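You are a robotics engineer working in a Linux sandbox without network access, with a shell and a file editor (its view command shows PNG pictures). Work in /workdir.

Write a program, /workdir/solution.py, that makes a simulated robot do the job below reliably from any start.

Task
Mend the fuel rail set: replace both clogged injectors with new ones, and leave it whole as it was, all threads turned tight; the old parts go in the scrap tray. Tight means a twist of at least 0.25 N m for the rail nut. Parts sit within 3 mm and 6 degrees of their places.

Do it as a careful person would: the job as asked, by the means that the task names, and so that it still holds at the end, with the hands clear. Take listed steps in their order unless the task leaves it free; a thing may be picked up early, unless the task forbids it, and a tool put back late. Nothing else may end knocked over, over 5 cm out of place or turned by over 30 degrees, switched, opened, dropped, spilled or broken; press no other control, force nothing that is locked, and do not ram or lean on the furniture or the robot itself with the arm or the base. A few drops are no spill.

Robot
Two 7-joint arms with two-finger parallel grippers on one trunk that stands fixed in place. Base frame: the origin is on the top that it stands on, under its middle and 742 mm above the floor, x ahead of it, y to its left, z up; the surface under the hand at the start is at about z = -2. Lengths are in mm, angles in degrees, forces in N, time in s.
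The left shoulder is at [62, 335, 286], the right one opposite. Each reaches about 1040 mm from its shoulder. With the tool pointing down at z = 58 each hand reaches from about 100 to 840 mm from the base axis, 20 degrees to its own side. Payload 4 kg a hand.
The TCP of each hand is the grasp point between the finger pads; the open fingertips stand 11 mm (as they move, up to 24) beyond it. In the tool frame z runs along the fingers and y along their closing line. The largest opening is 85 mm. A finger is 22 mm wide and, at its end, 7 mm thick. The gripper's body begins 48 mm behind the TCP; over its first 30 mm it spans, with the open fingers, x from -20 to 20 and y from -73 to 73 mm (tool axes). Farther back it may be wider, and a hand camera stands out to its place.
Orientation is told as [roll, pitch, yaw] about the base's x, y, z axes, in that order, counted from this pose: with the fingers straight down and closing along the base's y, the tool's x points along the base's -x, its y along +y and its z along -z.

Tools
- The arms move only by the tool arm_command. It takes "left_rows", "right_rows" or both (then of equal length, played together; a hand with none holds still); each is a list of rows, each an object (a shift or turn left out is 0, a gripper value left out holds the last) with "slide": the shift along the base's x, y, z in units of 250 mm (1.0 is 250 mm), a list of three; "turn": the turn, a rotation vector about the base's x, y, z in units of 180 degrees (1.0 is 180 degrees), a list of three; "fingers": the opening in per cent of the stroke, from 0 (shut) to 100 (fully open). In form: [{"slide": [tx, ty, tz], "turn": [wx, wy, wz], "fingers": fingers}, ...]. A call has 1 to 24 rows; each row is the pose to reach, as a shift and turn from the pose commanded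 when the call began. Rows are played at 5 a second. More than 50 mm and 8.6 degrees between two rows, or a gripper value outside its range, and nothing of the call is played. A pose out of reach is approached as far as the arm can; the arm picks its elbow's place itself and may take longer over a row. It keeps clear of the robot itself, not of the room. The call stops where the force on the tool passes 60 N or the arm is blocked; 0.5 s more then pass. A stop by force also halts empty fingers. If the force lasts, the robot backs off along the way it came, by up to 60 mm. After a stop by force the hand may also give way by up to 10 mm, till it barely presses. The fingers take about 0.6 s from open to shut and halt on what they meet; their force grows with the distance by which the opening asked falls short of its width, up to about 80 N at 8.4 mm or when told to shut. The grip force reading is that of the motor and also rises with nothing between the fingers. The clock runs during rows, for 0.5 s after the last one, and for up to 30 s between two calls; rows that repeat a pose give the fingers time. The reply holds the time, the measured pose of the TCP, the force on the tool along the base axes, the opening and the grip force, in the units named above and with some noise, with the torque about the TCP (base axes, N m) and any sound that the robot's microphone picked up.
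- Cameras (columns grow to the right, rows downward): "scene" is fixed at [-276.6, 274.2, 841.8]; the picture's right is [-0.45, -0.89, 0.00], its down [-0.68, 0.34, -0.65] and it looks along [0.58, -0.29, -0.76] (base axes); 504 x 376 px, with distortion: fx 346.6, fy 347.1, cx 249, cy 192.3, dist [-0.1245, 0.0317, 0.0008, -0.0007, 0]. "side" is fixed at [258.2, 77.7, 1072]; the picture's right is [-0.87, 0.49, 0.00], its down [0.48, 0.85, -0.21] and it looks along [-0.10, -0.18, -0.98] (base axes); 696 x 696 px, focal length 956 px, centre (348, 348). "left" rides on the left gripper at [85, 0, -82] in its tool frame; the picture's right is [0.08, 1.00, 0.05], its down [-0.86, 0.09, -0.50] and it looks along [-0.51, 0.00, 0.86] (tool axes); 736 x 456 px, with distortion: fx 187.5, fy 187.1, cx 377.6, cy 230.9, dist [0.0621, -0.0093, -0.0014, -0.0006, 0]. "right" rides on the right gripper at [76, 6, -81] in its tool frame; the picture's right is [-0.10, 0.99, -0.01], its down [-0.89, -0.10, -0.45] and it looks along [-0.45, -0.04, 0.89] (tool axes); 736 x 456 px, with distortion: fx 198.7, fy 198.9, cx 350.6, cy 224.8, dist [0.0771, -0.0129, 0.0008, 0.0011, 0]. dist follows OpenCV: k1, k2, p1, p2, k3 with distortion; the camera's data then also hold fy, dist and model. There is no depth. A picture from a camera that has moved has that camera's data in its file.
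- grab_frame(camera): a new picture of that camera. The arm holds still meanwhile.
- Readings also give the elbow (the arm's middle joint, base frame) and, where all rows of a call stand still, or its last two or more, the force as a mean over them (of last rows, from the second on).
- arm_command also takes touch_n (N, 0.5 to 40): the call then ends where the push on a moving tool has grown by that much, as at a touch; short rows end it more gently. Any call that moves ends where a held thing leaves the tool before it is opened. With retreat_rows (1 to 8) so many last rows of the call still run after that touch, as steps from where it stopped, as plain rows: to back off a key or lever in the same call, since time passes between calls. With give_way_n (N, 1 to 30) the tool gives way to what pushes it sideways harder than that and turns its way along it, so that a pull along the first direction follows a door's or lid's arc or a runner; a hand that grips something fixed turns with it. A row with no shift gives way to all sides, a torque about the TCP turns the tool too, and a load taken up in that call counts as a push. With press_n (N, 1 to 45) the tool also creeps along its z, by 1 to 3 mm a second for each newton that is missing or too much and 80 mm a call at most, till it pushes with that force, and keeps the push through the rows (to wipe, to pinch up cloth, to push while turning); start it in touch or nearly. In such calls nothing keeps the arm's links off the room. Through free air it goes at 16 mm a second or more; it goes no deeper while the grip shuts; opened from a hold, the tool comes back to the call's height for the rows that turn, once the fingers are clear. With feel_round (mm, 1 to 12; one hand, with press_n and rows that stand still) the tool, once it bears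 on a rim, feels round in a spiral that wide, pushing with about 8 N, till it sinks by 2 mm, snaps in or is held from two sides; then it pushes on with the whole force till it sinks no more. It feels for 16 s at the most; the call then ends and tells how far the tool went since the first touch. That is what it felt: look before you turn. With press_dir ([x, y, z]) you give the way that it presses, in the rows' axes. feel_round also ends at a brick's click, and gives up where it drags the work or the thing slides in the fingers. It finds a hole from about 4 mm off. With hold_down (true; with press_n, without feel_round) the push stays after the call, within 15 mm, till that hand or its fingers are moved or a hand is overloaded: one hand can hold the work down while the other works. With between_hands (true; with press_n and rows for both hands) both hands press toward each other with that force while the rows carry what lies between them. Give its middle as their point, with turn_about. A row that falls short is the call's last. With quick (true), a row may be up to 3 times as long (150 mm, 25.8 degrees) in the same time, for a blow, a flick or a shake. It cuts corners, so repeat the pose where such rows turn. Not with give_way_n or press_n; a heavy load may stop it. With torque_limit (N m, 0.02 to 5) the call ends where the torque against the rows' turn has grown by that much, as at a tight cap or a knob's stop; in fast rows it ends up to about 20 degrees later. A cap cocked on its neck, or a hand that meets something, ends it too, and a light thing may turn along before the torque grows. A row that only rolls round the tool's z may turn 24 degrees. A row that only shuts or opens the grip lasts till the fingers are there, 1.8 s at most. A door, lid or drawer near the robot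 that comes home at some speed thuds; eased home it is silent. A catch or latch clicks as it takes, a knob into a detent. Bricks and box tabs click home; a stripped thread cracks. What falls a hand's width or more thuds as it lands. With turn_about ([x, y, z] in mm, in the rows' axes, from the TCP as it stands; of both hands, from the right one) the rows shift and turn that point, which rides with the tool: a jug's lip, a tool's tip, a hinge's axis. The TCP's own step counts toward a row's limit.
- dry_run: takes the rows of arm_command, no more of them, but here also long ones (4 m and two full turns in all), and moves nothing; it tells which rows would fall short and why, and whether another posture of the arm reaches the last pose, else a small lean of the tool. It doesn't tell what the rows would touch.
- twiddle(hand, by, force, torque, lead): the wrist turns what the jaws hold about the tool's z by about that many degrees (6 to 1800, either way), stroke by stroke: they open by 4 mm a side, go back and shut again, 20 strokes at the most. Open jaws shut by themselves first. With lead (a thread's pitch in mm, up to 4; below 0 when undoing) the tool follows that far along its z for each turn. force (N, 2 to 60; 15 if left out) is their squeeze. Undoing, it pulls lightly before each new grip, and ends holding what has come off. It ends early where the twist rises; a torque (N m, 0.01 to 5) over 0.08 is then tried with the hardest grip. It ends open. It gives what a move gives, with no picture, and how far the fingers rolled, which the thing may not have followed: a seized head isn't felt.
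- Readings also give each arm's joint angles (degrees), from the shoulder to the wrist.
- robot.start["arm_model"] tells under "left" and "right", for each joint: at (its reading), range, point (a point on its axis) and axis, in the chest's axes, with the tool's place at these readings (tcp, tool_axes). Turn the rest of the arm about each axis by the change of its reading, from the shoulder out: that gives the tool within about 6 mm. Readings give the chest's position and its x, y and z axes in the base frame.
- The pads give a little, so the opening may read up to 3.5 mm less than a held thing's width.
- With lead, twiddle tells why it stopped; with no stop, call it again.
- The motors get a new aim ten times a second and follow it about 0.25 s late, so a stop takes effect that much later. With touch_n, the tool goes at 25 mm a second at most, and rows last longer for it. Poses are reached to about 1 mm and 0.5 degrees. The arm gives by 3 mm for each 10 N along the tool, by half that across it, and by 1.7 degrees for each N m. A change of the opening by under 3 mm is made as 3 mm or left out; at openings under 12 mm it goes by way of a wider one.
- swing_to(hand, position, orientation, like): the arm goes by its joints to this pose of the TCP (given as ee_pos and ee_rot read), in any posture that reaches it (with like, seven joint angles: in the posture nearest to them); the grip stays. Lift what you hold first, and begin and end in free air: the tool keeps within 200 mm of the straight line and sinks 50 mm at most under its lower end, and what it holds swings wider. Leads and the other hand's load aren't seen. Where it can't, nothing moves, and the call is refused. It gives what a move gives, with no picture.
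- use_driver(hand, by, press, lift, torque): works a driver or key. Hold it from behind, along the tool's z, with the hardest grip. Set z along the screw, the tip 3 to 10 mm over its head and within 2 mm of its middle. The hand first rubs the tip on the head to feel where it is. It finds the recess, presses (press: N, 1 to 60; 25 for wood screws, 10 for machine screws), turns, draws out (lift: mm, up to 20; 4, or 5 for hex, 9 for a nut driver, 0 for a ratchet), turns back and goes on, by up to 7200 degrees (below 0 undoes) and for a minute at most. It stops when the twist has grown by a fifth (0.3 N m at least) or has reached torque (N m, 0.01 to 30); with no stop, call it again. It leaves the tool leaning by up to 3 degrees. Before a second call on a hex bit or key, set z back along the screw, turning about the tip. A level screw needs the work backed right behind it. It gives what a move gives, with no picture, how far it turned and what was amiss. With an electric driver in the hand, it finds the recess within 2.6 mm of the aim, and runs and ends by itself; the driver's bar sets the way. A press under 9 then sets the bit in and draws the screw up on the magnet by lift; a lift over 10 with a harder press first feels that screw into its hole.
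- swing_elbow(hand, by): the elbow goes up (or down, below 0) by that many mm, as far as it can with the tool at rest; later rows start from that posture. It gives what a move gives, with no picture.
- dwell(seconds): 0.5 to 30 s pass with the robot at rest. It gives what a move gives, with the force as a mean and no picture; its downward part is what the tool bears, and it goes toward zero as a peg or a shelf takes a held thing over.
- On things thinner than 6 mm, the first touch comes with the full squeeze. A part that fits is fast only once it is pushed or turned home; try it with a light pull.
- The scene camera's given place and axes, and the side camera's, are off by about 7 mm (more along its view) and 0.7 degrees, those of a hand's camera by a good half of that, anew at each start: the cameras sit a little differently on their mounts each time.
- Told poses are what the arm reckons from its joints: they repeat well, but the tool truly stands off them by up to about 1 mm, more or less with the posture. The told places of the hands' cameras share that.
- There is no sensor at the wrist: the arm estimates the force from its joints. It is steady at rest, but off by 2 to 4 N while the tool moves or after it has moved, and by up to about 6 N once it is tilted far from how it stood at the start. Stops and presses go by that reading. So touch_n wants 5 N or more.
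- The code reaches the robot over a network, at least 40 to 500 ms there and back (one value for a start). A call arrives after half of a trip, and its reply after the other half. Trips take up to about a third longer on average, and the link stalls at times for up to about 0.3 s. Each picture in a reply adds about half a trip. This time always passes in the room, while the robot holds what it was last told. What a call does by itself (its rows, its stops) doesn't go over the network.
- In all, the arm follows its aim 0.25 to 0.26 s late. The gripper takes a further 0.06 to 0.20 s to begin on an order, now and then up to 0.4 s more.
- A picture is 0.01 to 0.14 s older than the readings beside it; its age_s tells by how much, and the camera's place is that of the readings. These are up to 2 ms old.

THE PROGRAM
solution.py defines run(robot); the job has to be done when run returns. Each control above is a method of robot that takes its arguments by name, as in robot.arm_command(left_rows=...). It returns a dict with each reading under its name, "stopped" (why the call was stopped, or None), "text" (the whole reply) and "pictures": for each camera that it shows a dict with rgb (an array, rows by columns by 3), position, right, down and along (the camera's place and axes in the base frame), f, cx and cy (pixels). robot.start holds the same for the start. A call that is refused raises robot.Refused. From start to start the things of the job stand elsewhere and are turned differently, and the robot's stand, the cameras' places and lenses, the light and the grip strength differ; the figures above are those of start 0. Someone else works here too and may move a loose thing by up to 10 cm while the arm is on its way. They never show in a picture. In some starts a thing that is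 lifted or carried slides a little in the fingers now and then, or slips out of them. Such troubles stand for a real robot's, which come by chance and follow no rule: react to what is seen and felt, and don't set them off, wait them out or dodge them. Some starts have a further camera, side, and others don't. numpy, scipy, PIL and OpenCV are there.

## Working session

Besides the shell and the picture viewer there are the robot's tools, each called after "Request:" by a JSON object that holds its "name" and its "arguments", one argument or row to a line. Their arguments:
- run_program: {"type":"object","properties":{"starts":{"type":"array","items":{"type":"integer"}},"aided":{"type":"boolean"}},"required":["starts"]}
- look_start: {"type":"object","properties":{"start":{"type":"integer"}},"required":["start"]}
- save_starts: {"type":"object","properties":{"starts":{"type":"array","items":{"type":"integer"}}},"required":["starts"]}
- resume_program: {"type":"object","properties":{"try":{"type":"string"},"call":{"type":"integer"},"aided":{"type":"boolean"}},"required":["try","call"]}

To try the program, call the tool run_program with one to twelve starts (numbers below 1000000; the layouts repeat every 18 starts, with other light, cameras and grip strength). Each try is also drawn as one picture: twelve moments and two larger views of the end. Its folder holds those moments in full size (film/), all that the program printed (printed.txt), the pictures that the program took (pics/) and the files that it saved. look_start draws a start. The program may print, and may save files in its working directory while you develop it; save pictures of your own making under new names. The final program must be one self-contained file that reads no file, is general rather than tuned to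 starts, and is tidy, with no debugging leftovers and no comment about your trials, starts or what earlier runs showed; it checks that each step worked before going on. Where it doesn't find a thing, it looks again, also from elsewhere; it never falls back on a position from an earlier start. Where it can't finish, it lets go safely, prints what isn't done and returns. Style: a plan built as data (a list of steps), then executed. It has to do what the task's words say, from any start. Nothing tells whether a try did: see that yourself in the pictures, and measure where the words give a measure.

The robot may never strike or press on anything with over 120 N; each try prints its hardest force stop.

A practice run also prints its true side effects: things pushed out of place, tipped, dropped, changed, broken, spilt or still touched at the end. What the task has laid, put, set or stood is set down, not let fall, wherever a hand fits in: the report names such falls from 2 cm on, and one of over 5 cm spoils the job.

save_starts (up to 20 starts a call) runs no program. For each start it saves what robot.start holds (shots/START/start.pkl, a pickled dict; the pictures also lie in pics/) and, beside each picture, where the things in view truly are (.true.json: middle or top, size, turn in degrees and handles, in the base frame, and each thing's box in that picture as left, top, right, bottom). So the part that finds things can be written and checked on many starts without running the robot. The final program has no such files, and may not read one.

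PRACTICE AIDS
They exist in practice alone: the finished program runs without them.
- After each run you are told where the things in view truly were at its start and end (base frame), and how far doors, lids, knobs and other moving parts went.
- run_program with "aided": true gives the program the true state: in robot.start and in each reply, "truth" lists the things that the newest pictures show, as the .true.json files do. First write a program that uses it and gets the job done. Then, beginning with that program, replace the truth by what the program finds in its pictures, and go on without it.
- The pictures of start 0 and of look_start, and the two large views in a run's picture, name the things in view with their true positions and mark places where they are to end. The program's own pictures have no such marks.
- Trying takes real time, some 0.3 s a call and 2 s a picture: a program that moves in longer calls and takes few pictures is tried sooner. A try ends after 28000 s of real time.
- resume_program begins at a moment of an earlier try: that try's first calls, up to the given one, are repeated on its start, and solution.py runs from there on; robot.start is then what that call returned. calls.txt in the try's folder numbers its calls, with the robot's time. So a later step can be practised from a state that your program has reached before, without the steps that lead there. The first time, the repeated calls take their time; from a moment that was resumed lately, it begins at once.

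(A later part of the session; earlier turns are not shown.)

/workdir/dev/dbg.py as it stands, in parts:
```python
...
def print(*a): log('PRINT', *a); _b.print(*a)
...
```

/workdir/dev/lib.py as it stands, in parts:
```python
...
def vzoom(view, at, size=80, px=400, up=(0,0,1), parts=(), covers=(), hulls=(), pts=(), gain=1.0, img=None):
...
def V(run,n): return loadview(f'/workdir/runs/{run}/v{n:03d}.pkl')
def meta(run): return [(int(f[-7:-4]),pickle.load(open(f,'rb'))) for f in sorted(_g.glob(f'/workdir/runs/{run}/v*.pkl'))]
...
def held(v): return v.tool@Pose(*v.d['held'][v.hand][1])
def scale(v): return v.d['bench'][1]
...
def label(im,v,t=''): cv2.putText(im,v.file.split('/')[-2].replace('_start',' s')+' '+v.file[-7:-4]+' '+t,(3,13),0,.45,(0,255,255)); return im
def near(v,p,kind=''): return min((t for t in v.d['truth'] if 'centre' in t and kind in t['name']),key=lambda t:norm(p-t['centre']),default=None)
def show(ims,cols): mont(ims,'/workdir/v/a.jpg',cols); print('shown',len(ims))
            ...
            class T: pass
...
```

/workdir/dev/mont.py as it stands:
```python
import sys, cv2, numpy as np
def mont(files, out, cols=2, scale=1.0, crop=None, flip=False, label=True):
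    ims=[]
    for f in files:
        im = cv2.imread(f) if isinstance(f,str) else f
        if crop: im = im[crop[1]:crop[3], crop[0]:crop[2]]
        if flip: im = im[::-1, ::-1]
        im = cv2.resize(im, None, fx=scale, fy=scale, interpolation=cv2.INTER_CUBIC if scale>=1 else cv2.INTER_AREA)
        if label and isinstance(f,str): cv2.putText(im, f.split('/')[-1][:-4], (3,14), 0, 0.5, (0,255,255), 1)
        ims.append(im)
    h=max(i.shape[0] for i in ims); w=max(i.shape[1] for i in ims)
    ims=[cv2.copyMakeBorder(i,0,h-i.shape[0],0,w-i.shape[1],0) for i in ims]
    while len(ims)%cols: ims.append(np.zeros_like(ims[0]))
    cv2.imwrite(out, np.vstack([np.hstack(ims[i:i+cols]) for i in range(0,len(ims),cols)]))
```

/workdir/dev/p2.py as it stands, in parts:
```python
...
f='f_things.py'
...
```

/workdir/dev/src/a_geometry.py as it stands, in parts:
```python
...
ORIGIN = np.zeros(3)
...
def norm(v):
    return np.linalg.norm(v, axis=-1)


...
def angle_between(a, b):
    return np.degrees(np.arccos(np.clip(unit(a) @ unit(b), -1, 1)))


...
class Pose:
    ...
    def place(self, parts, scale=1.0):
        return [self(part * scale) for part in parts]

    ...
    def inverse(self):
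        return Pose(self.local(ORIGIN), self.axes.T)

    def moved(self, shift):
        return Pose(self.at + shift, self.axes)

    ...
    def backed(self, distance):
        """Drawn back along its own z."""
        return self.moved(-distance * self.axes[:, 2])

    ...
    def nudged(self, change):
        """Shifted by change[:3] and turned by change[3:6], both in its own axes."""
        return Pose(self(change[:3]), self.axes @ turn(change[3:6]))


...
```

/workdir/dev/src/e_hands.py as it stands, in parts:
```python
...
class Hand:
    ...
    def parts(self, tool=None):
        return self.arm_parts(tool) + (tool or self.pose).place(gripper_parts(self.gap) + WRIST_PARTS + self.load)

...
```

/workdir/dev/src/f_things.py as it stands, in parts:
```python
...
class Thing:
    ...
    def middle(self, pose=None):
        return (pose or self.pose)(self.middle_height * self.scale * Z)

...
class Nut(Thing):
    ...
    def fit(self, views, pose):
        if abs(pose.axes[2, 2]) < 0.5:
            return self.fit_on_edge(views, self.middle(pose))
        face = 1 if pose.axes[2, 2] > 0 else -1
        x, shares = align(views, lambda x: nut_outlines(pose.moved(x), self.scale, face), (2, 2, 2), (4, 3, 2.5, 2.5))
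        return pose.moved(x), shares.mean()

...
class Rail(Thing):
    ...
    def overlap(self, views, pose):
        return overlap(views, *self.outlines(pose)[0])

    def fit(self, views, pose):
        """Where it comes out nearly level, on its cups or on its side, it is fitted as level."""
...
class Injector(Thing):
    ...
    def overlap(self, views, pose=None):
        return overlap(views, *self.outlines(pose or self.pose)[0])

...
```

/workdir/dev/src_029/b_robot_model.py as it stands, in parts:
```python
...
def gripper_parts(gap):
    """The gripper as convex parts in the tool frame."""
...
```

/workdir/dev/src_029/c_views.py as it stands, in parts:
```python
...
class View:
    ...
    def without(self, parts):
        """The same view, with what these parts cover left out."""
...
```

View /workdir/v/a.jpg

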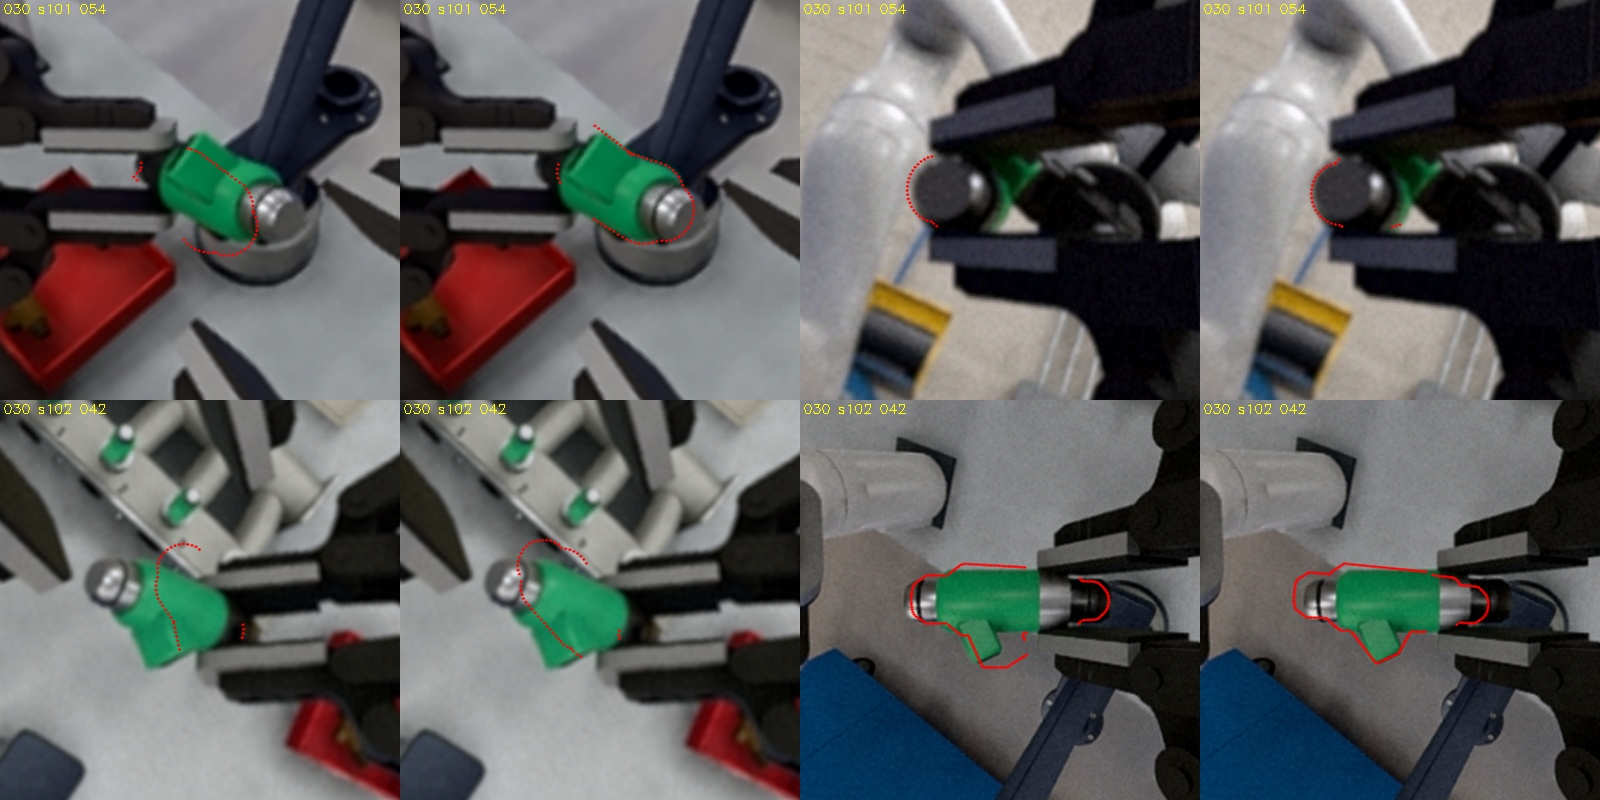

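```bash
cd /workdir/dev; cp -r src src_030; cat > t48.py <<'E'
from lib import *
import sys,time
for r in sys.argv[1:]:
    M=meta(r); k=0
    while k<len(M)-1:
        (n,d),(m,e)=M[k],M[k+1]; k+=1
        if not('look_between' in d['who'] and 'look_between' in e['who'] and e['hand'] in d['held'] and d['hand'] not in d['held']): continue
        k+=1
        vs=[V(r,n),V(r,m)]; giver=vs[1]; exp=held(giver); s=scale(giver); name=d['held'][e['hand']][0]
        inj=(Injector if name=='injector' else Rail)(exp,s,False)
        vs=[vs[0].without(vs[1].tool.place(gripper_parts(vs[1].gap))),vs[1].without(vs[0].tool.place(gripper_parts(vs[0].gap)))]
        fits=[inj.fit(vs,exp.moved(4*w)) for w in (ORIGIN,X,-X,Y,-Y,Z,-Z)]; P,mt=max(fits,key=lambda f:f[1])
        t=time.time()
        tips=giver.tool.backed(-20); 
        G=[tips.nudged((x,0,z,0,tilt,0))@tips.inverse()@exp for x,z,tilt in itertools.product((-4,0,4),(-3,1,5,9),range(-24,25,8))]
        G.sort(key=lambda p:-inj.overlap(vs,p))
        Q,m2=max((inj.fit(vs,g) for g in [exp]+G[:8]),key=lambda f:f[1]); Q,m3=inj.fit(vs,Q)
        top=lambda p:p(60*s*Z); tr=''
        if e['truth']:
            c=lambda p:p(np.array((0,-5,32) if name=='injector' else (0,0,23))*s); T=near(giver,c(Q),name) or near(vs[0] if hasattr(vs[0],'d') else giver,c(Q),name)
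            if T: tr='err old %.1f new %.1f'%(norm(c(P)-T['centre']),norm(c(Q)-T['centre']))
        print(r,n,name,'old %.2f new %.2f %.2f'%(mt,m2,m3),'dtop %.1f'%norm(top(P)-top(Q)),'moved %.1f'%norm(top(Q)-top(exp)),'ang %.0f'%angle_between(vs[0].camera.at-top(Q),vs[1].camera.at-top(Q)),tr,'%.1fs'%(time.time()-t),flush=True)
E
export OMP_NUM_THREADS=1 OPENBLAS_NUM_THREADS=1; (timeout 560 python3 t48.py $(cd ../runs; ls -d 030_start* 028_start*) > /tmp/a 2>&1 & timeout 560 python3 t48.py $(cd ../runs; ls -d 024_start* 025_start* 029_start*) > /tmp/b 2>&1; wait); cat /tmp/a /tmp/b | wc -l; cat /tmp/a /tmp/b | awk '$10>1.2 || $12>10' 
```

```text
97
028_start82 32 injector old 0.76 new 0.78 0.77 dtop 2.1 moved 2.4 ang 133  0.7s
028_start86 63 injector old 0.58 new 0.59 0.60 dtop 21.4 moved 9.6 ang 134  0.8s
028_start86 68 injector old 0.60 new 0.49 0.49 dtop 9.2 moved 5.0 ang 127  0.8s
028_start86 73 injector old 0.52 new 0.61 0.58 dtop 2.0 moved 6.0 ang 135  0.8s
028_start99 44 injector old 0.80 new 0.80 0.78 dtop 1.6 moved 8.6 ang 148  0.7s
030_start101 54 injector old 0.78 new 0.81 0.81 dtop 13.2 moved 13.7 ang 130  0.7s
030_start102 42 injector old 0.60 new 0.86 0.86 dtop 12.9 moved 21.1 ang 54  0.8s
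025_start59 121 rail old 0.51 new 0.50 0.49 dtop 4.8 moved 3.1 ang 111 err old 2.7 new 1.4 1.0s
025_start64 44 injector old 0.78 new 0.77 0.77 dtop 2.0 moved 2.5 ang 131 err old 0.9 new 0.4 0.8s
025_start64 56 injector old 0.70 new 0.71 0.59 dtop 6.5 moved 5.8 ang 139 err old 1.0 new 5.1 0.8s
```

```bash
cd /workdir/dev; cat /tmp/a /tmp/b | awk '{print $14}' | sort -n | awk '{printf "%s ",$1}'; echo; cat > t45.py <<'E'
from lib import *
ims=[]
for r,n in (('030_start101',54),('028_start86',63),('028_start86',68),('025_start64',56)):
    vs=[V(r,n),V(r,n+1)]; giver=vs[1]; exp=held(giver); s=scale(giver); inj=Injector(exp,s,False)
    vs=[vs[0].without(vs[1].tool.place(gripper_parts(vs[1].gap))),vs[1].without(vs[0].tool.place(gripper_parts(vs[0].gap)))]
    fits=[inj.fit(vs,exp.moved(4*w)) for w in (ORIGIN,X,-X,Y,-Y,Z,-Z)]; P,m=max(fits,key=lambda f:f[1])
    tips=giver.tool.backed(-20); 
    G=[tips.nudged((x,0,z,0,tilt,0))@tips.inverse()@exp for x,z,tilt in itertools.product((-4,0,4),(-3,1,5,9),range(-24,25,8))]
    G.sort(key=lambda p:-inj.overlap(vs,p))
    Q,m2=max((inj.fit(vs,g) for g in [exp]+G[:8]),key=lambda f:f[1])
    for p in exp,P,Q: g=giver.tool.inverse()@p; print(r,n,g.at,g.axes[:,2],giver.gap)
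    for v in vs:
        for p in (P,Q):
            ims.append(label(vzoom(v,inj.middle(exp),110,360,up=giver.tool.axes[:,1],parts=inj.parts(p)),V(r,n)))
show(ims,4)
E
python3 t45.py; grep -n "PRINT\|view 63\|view 68\|view 73" ../runs/028_start86/log.txt
```

```text
54 54 61 61 62 63 63 63 67 68 68 70 70 71 71 72 72 75 76 77 78 78 80 81 81 81 82 84 84 84 85 85 88 90 90 107 108 110 111 115 117 119 120 121 123 124 126 127 127 127 128 129 129 130 130 130 130 131 131 132 132 132 133 134 134 134 135 135 135 135 135 135 136 136 136 136 137 137 137 138 138 138 139 139 139 140 141 142 142 143 143 146 148 148 149 150 154 
030_start101 54 [14.32  0.   16.23] [-0.9  -0.    0.44] 19.2
030_start101 54 [ 8.78 -0.88 22.3 ] [-0.87  0.11  0.48] 19.2
030_start101 54 [13.49 -0.69 12.99] [-0.75  0.02  0.66] 19.2
028_start86 63 [14.73 -0.   14.4 ] [-0.97 -0.    0.22] 19.1
028_start86 63 [ 4.02 -0.28 24.5 ] [-0.99  0.09  0.1 ] 19.1
028_start86 63 [14.38  0.56  5.83] [-0.9  -0.01  0.44] 19.1
028_start86 68 [12.6  -0.   16.61] [-1. -0.  0.] 19.1
028_start86 68 [ 8.65 -0.66 22.91] [-0.99  0.13 -0.06] 19.1
028_start86 68 [16.11 -0.88 23.42] [-1.    0.04 -0.06] 19.1
025_start64 56 [11.82 -0.   16.42] [-0.97 -0.    0.22] 18.2
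025_start64 56 [12.64 -0.3  15.9 ] [-0.98  0.    0.22] 18.2
025_start64 56 [ 7.4   0.86 15.54] [-0.97 -0.06  0.25] 18.2
shown 16
128: 263.3 #146 PRINT Trouble in the step 'take off the first rail nut': the nut is nowhere to be seen.
385: 816.9 #405    view 63 left look<look_between<hand_over
397: 823.4 #409 PRINT Trouble in the step 'fit the first new injector': the fingers did not shut on the injector.
430: 891.9 #445    view 68 left look<look_between<hand_over
442: 898.3 #449 PRINT Trouble in the step 'fit the first new injector': the fingers did not shut on the injector.
475: 963.7 #485    view 73 left look<look_between<hand_over
542:1025.0 #539 PRINT Trouble in the step 'fit the first new injector': the injector does not snap into its seat.
548:1037.6 #544 PRINT Trouble in the step 'fit the first new injector': the injector did not come down on the table.
555:1050.8 #550 PRINT Trouble in the step 'fit the first new injector': the injector did not come down on the table.
562:1063.9 #556 PRINT Trouble in the step 'fit the first new injector': the injector did not come down on the table.
568:1077.9 #561 PRINT Trouble in the step 'fit the first new injector': the injector did not come down on the table.
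574:1088.1 #566 PRINT Trouble in the step 'fit the first new injector': the injector did not come down on the table.
580:1102.3 #571 PRINT Trouble in the step 'bring the hands clear': the injector did not come down on the table.
586:1113.7 #576 PRINT Trouble in the step 'bring the hands clear': the injector did not come down on the table.
592:1126.9 #581 PRINT Trouble in the step 'bring the hands clear': the injector did not come down on the table.
599:1139.0 #587 PRINT Trouble in the step 'bring the hands clear': the injector did not come down on the table.
605:1149.2 #592 PRINT Trouble in the step 'bring the hands clear': the injector did not come down on the table.
612:1160.8 #598 PRINT Trouble in the step 'bring the hands clear': the injector did not come down on the table.
619:1173.7 #604 PRINT Trouble in the step 'bring the hands clear': the injector did not come down on the table.
625:1183.7 #609 PRINT Trouble in the step 'bring the hands clear': the injector did not come down on the table.
627:1185.5 #610 PRINT Not done: fit the first new injector; fit the second new injector; put the rail back; screw the first rail nut on tight; screw the second rail nut on tight.
```

View /workdir/v/a.jpg

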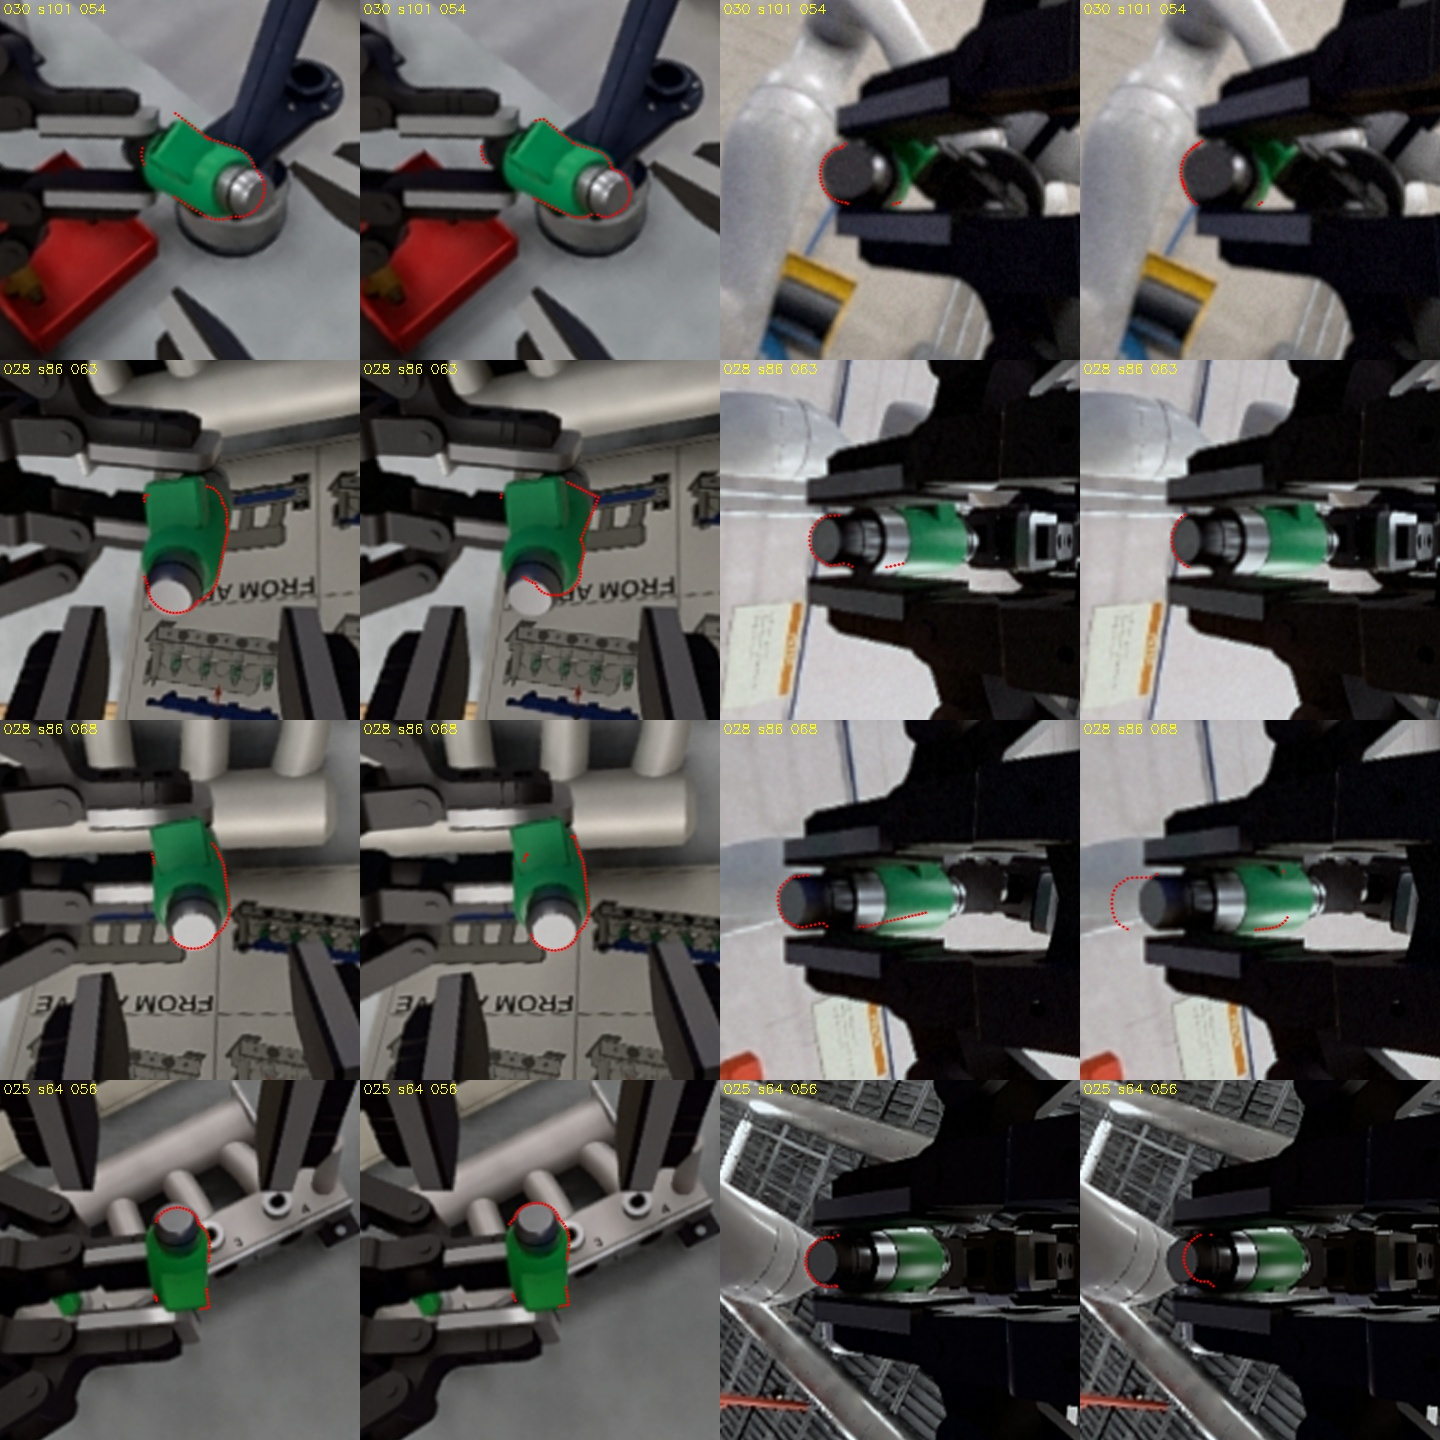

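```bash
cd /workdir/dev; cat > t48.py <<'E'
from lib import *
import sys,time
for r in sys.argv[1:]:
    M=meta(r); k=0
    while k<len(M)-1:
        (n,d),(m,e)=M[k],M[k+1]; k+=1
        if not('look_between' in d['who'] and 'look_between' in e['who'] and e['hand'] in d['held'] and d['hand'] not in d['held']): continue
        k+=1
        v0=[V(r,n),V(r,m)]; giver=v0[1]; exp=held(giver); s=scale(giver); name=d['held'][e['hand']][0]
        inj=(Injector if name=='injector' else Rail)(exp,s,False)
        vs=[v0[0].without(v0[1].tool.place(gripper_parts(v0[1].gap))),v0[1].without(v0[0].tool.place(gripper_parts(v0[0].gap)))]
        old=lambda vs:max([inj.fit(vs,exp.moved(4*w)) for w in (ORIGIN,X,-X,Y,-Y,Z,-Z)],key=lambda f:f[1])
        tips=giver.tool.backed(-20); 
        def new(vs):
            G=[tips.nudged((x,0,z,0,tilt,0))@tips.inverse()@exp for x,z,tilt in itertools.product((-4,0,4),(-3,1,5,9),range(-24,25,8))]
            G.sort(key=lambda p:-inj.overlap(vs,p))
            return max((inj.fit(vs,g) for g in [exp]+G[:8]),key=lambda f:f[1])
        F=[old(vs),new(vs),old(v0),new(v0)]
        top=lambda p:p(60*s*Z); tr=''
        if e['truth']:
            c=lambda p:p(np.array((0,-5,32) if name=='injector' else (0,0,23))*s); T=min([t for t in (near(giver,c(exp),name),near(v0[0],c(exp),name)) if t],key=lambda t:norm(c(exp)-t['centre']))
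            tr='err '+' '.join('%.1f'%norm(c(P)-T['centre']) for P,_ in F)
        print(r,n,name,*['%.2f'%f[1] for f in F],'dtop',*['%.1f'%norm(top(P)-top(F[3][0])) for P,_ in F[:3]],'moved %.1f'%norm(top(F[3][0])-top(exp)),tr,flush=True)
E
export OMP_NUM_THREADS=1 OPENBLAS_NUM_THREADS=1; (timeout 570 python3 t48.py $(cd ../runs; ls -d 030_start* 028_start* 023_start*) > /tmp/a 2>&1 & timeout 570 python3 t48.py $(cd ../runs; ls -d 024_start* 025_start* 022_start*) > /tmp/b 2>&1; wait); cat /tmp/a /tmp/b | wc -l; cat /tmp/a /tmp/b | awk '$9>1.5 || $10>1.5 || $11>1.5'; cat /tmp/a /tmp/b | grep err | awk '{for(i=15;i<=18;i++){s[i]+=$i; if($i>m[i])m[i]=$i}; n++} END{for(i=15;i<=18;i++)print s[i]/n, m[i], n}'
```

```text
103
023_start42 32 injector 0.78 0.78 0.81 0.81 dtop 2.0 2.0 0.0 moved 0.9 err 1.3 1.4 0.4 0.4
023_start46 32 injector 0.65 0.68 0.68 0.68 dtop 2.6 5.5 0.0 moved 2.1 err 1.5 4.1 1.5 1.5
023_start51 42 injector 0.68 0.63 0.75 0.75 dtop 2.2 2.8 0.0 moved 2.4 err 3.1 3.3 3.9 3.8
028_start82 32 injector 0.76 0.78 0.78 0.78 dtop 0.8 2.0 0.0 moved 1.6 
028_start82 42 injector 0.84 0.84 0.83 0.83 dtop 1.9 2.0 0.0 moved 1.1 
028_start83 42 injector 0.75 0.74 0.75 0.75 dtop 1.7 1.9 0.6 moved 1.1 
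028_start86 63 injector 0.58 0.59 0.60 0.63 dtop 4.7 13.4 2.3 moved 8.9 
028_start86 68 injector 0.60 0.49 0.61 0.63 dtop 0.7 9.3 1.9 moved 8.0 
028_start86 73 injector 0.52 0.61 0.57 0.57 dtop 4.4 4.3 1.0 moved 6.6 
028_start92 55 injector 0.66 0.69 0.75 0.75 dtop 1.5 3.4 0.2 moved 0.8 
028_start99 44 injector 0.80 0.80 0.64 0.65 dtop 10.3 11.0 1.1 moved 4.3 
030_start100 32 injector 0.73 0.73 0.80 0.80 dtop 1.7 1.7 0.0 moved 2.0 
030_start101 54 injector 0.78 0.81 0.77 0.78 dtop 13.0 0.7 0.4 moved 13.6 
030_start102 42 injector 0.60 0.86 0.59 0.85 dtop 12.6 0.2 14.7 moved 20.9 
030_start109 59 injector 0.76 0.74 0.81 0.80 dtop 2.3 2.4 0.1 moved 1.8 
030_start117 32 injector 0.85 0.78 0.69 0.67 dtop 1.8 1.4 2.5 moved 2.1 
030_start96 32 injector 0.79 0.79 0.82 0.82 dtop 1.6 1.6 0.0 moved 0.5 
024_start57 64 injector 0.72 0.73 0.83 0.83 dtop 1.6 1.6 0.0 moved 0.8 err 0.4 0.5 1.0 1.0
025_start54 72 injector 0.72 0.72 0.79 0.79 dtop 1.9 2.1 0.0 moved 2.7 err 1.3 1.3 1.2 1.2
025_start59 121 rail 0.51 0.50 0.51 0.48 dtop 5.6 0.8 9.5 moved 3.9 err 2.7 1.8 7.9 1.8
025_start64 56 injector 0.70 0.71 0.69 0.69 dtop 0.7 4.8 0.1 moved 0.9 err 1.0 4.0 0.6 0.6
1.19273 3.1 55
1.27818 4.1 55
1.30909 7.9 55
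1.2 3.8 55
```

```bash
cd /workdir/dev; diff -rq src src_030; cat > t45.py <<'E'
from lib import *
ims=[]
for r,n in (('028_start99',44),('028_start86',63),('028_start86',68),('030_start117',32)):
    v0=[V(r,n),V(r,n+1)]; giver=v0[1]; exp=held(giver); s=scale(giver); inj=Injector(exp,s,False)
    vs=[v0[0].without(v0[1].tool.place(gripper_parts(v0[1].gap))),v0[1].without(v0[0].tool.place(gripper_parts(v0[0].gap)))]
    fits=[inj.fit(vs,exp.moved(4*w)) for w in (ORIGIN,X,-X,Y,-Y,Z,-Z)]; P,m=max(fits,key=lambda f:f[1])
    tips=giver.tool.backed(-20); 
    G=[tips.nudged((x,0,z,0,tilt,0))@tips.inverse()@exp for x,z,tilt in itertools.product((-4,0,4),(-3,1,5,9),range(-24,25,8))]
    G.sort(key=lambda p:-inj.overlap(v0,p))
    Q,m2=max((inj.fit(v0,g) for g in [exp]+G[:8]),key=lambda f:f[1])
    for p in exp,P,Q: g=giver.tool.inverse()@p; print(r,n,g.at,g.axes[:,2],giver.gap)
    for v in v0:
        for p in (P,Q):
            ims.append(label(vzoom(v,inj.middle(exp),110,360,up=giver.tool.axes[:,1],parts=inj.parts(p)),V(r,n)))
show(ims,4)
E
python3 t45.py; grep -n "PRINT\|view 44" ../runs/028_start99/log.txt | cut -c1-200
```

```text
028_start99 44 [11.72  0.    8.88] [-0.78  0.    0.63] 17.6
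028_start99 44 [17.69  0.13  8.21] [-0.85 -0.04  0.52] 17.6
028_start99 44 [ 8.19 -0.77  8.17] [-0.75  0.08  0.66] 17.6
028_start86 63 [14.73 -0.   14.4 ] [-0.97 -0.    0.22] 19.1
028_start86 63 [ 4.02 -0.28 24.5 ] [-0.99  0.09  0.1 ] 19.1
028_start86 63 [ 8.64  5.13 26.03] [-1.   -0.01  0.04] 19.1
028_start86 68 [12.6  -0.   16.61] [-1. -0.  0.] 19.1
028_start86 68 [ 8.65 -0.66 22.91] [-0.99  0.13 -0.06] 19.1
028_start86 68 [ 8.78  7.15 20.79] [-1.   -0.01 -0.03] 19.1
030_start117 32 [12.22  0.    8.68] [-0.78 -0.    0.63] 17.6
030_start117 32 [14.81  1.34 12.78] [-0.81 -0.03  0.59] 17.6
030_start117 32 [16.09 -1.15 11.63] [-0.81  0.    0.58] 17.6
shown 16
209: 493.5 #209 PRINT Trouble in the step 'scrap the first clogged injector': the injector does not come up.
224: 513.4 #222 PRINT Trouble in the step 'scrap the first clogged injector': the injector does not come up.
239: 533.0 #235 PRINT Trouble in the step 'scrap the first clogged injector': the injector does not come up.
254: 552.3 #248 PRINT Trouble in the step 'scrap the first clogged injector': the injector does not come up.
271: 575.2 #263 PRINT Trouble in the step 'scrap the first clogged injector': the injector does not come up.
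286: 595.0 #276 PRINT Trouble in the step 'scrap the first clogged injector': the injector does not come up.
364: 767.4 #361    view 44 right look<look_between<hand_over
536:1017.4 #514 PRINT Trouble in the step 'screw the first rail nut on tight': the nut slipped out of the left hand.
641:1233.6 #637 PRINT Trouble in the step 'screw the first rail nut on tight': the nut is nowhere to be seen.
733:1425.4 #744 PRINT Trouble in the step 'screw the first rail nut on tight': the nut is nowhere to be seen.
837:1644.1 #866 PRINT Trouble in the step 'screw the first rail nut on tight': the nut is nowhere to be seen.
929:1836.0 #973 PRINT Trouble in the step 'screw the first rail nut on tight': the nut is nowhere to be seen.
1022:2049.3 #1082 PRINT Trouble in the step 'screw the first rail nut on tight': the nut is nowhere to be seen.
1108:2241.4 #1185 PRINT Trouble in the step 'screw the first rail nut on tight': the nut is nowhere to be seen.
1212:2472.3 #1310 PRINT Trouble in the step 'screw the first rail nut on tight': the nut is nowhere to be seen.
1217:2479.8 #1314 PRINT Not done: screw the first rail nut on tight; screw the second rail nut on tight.
```

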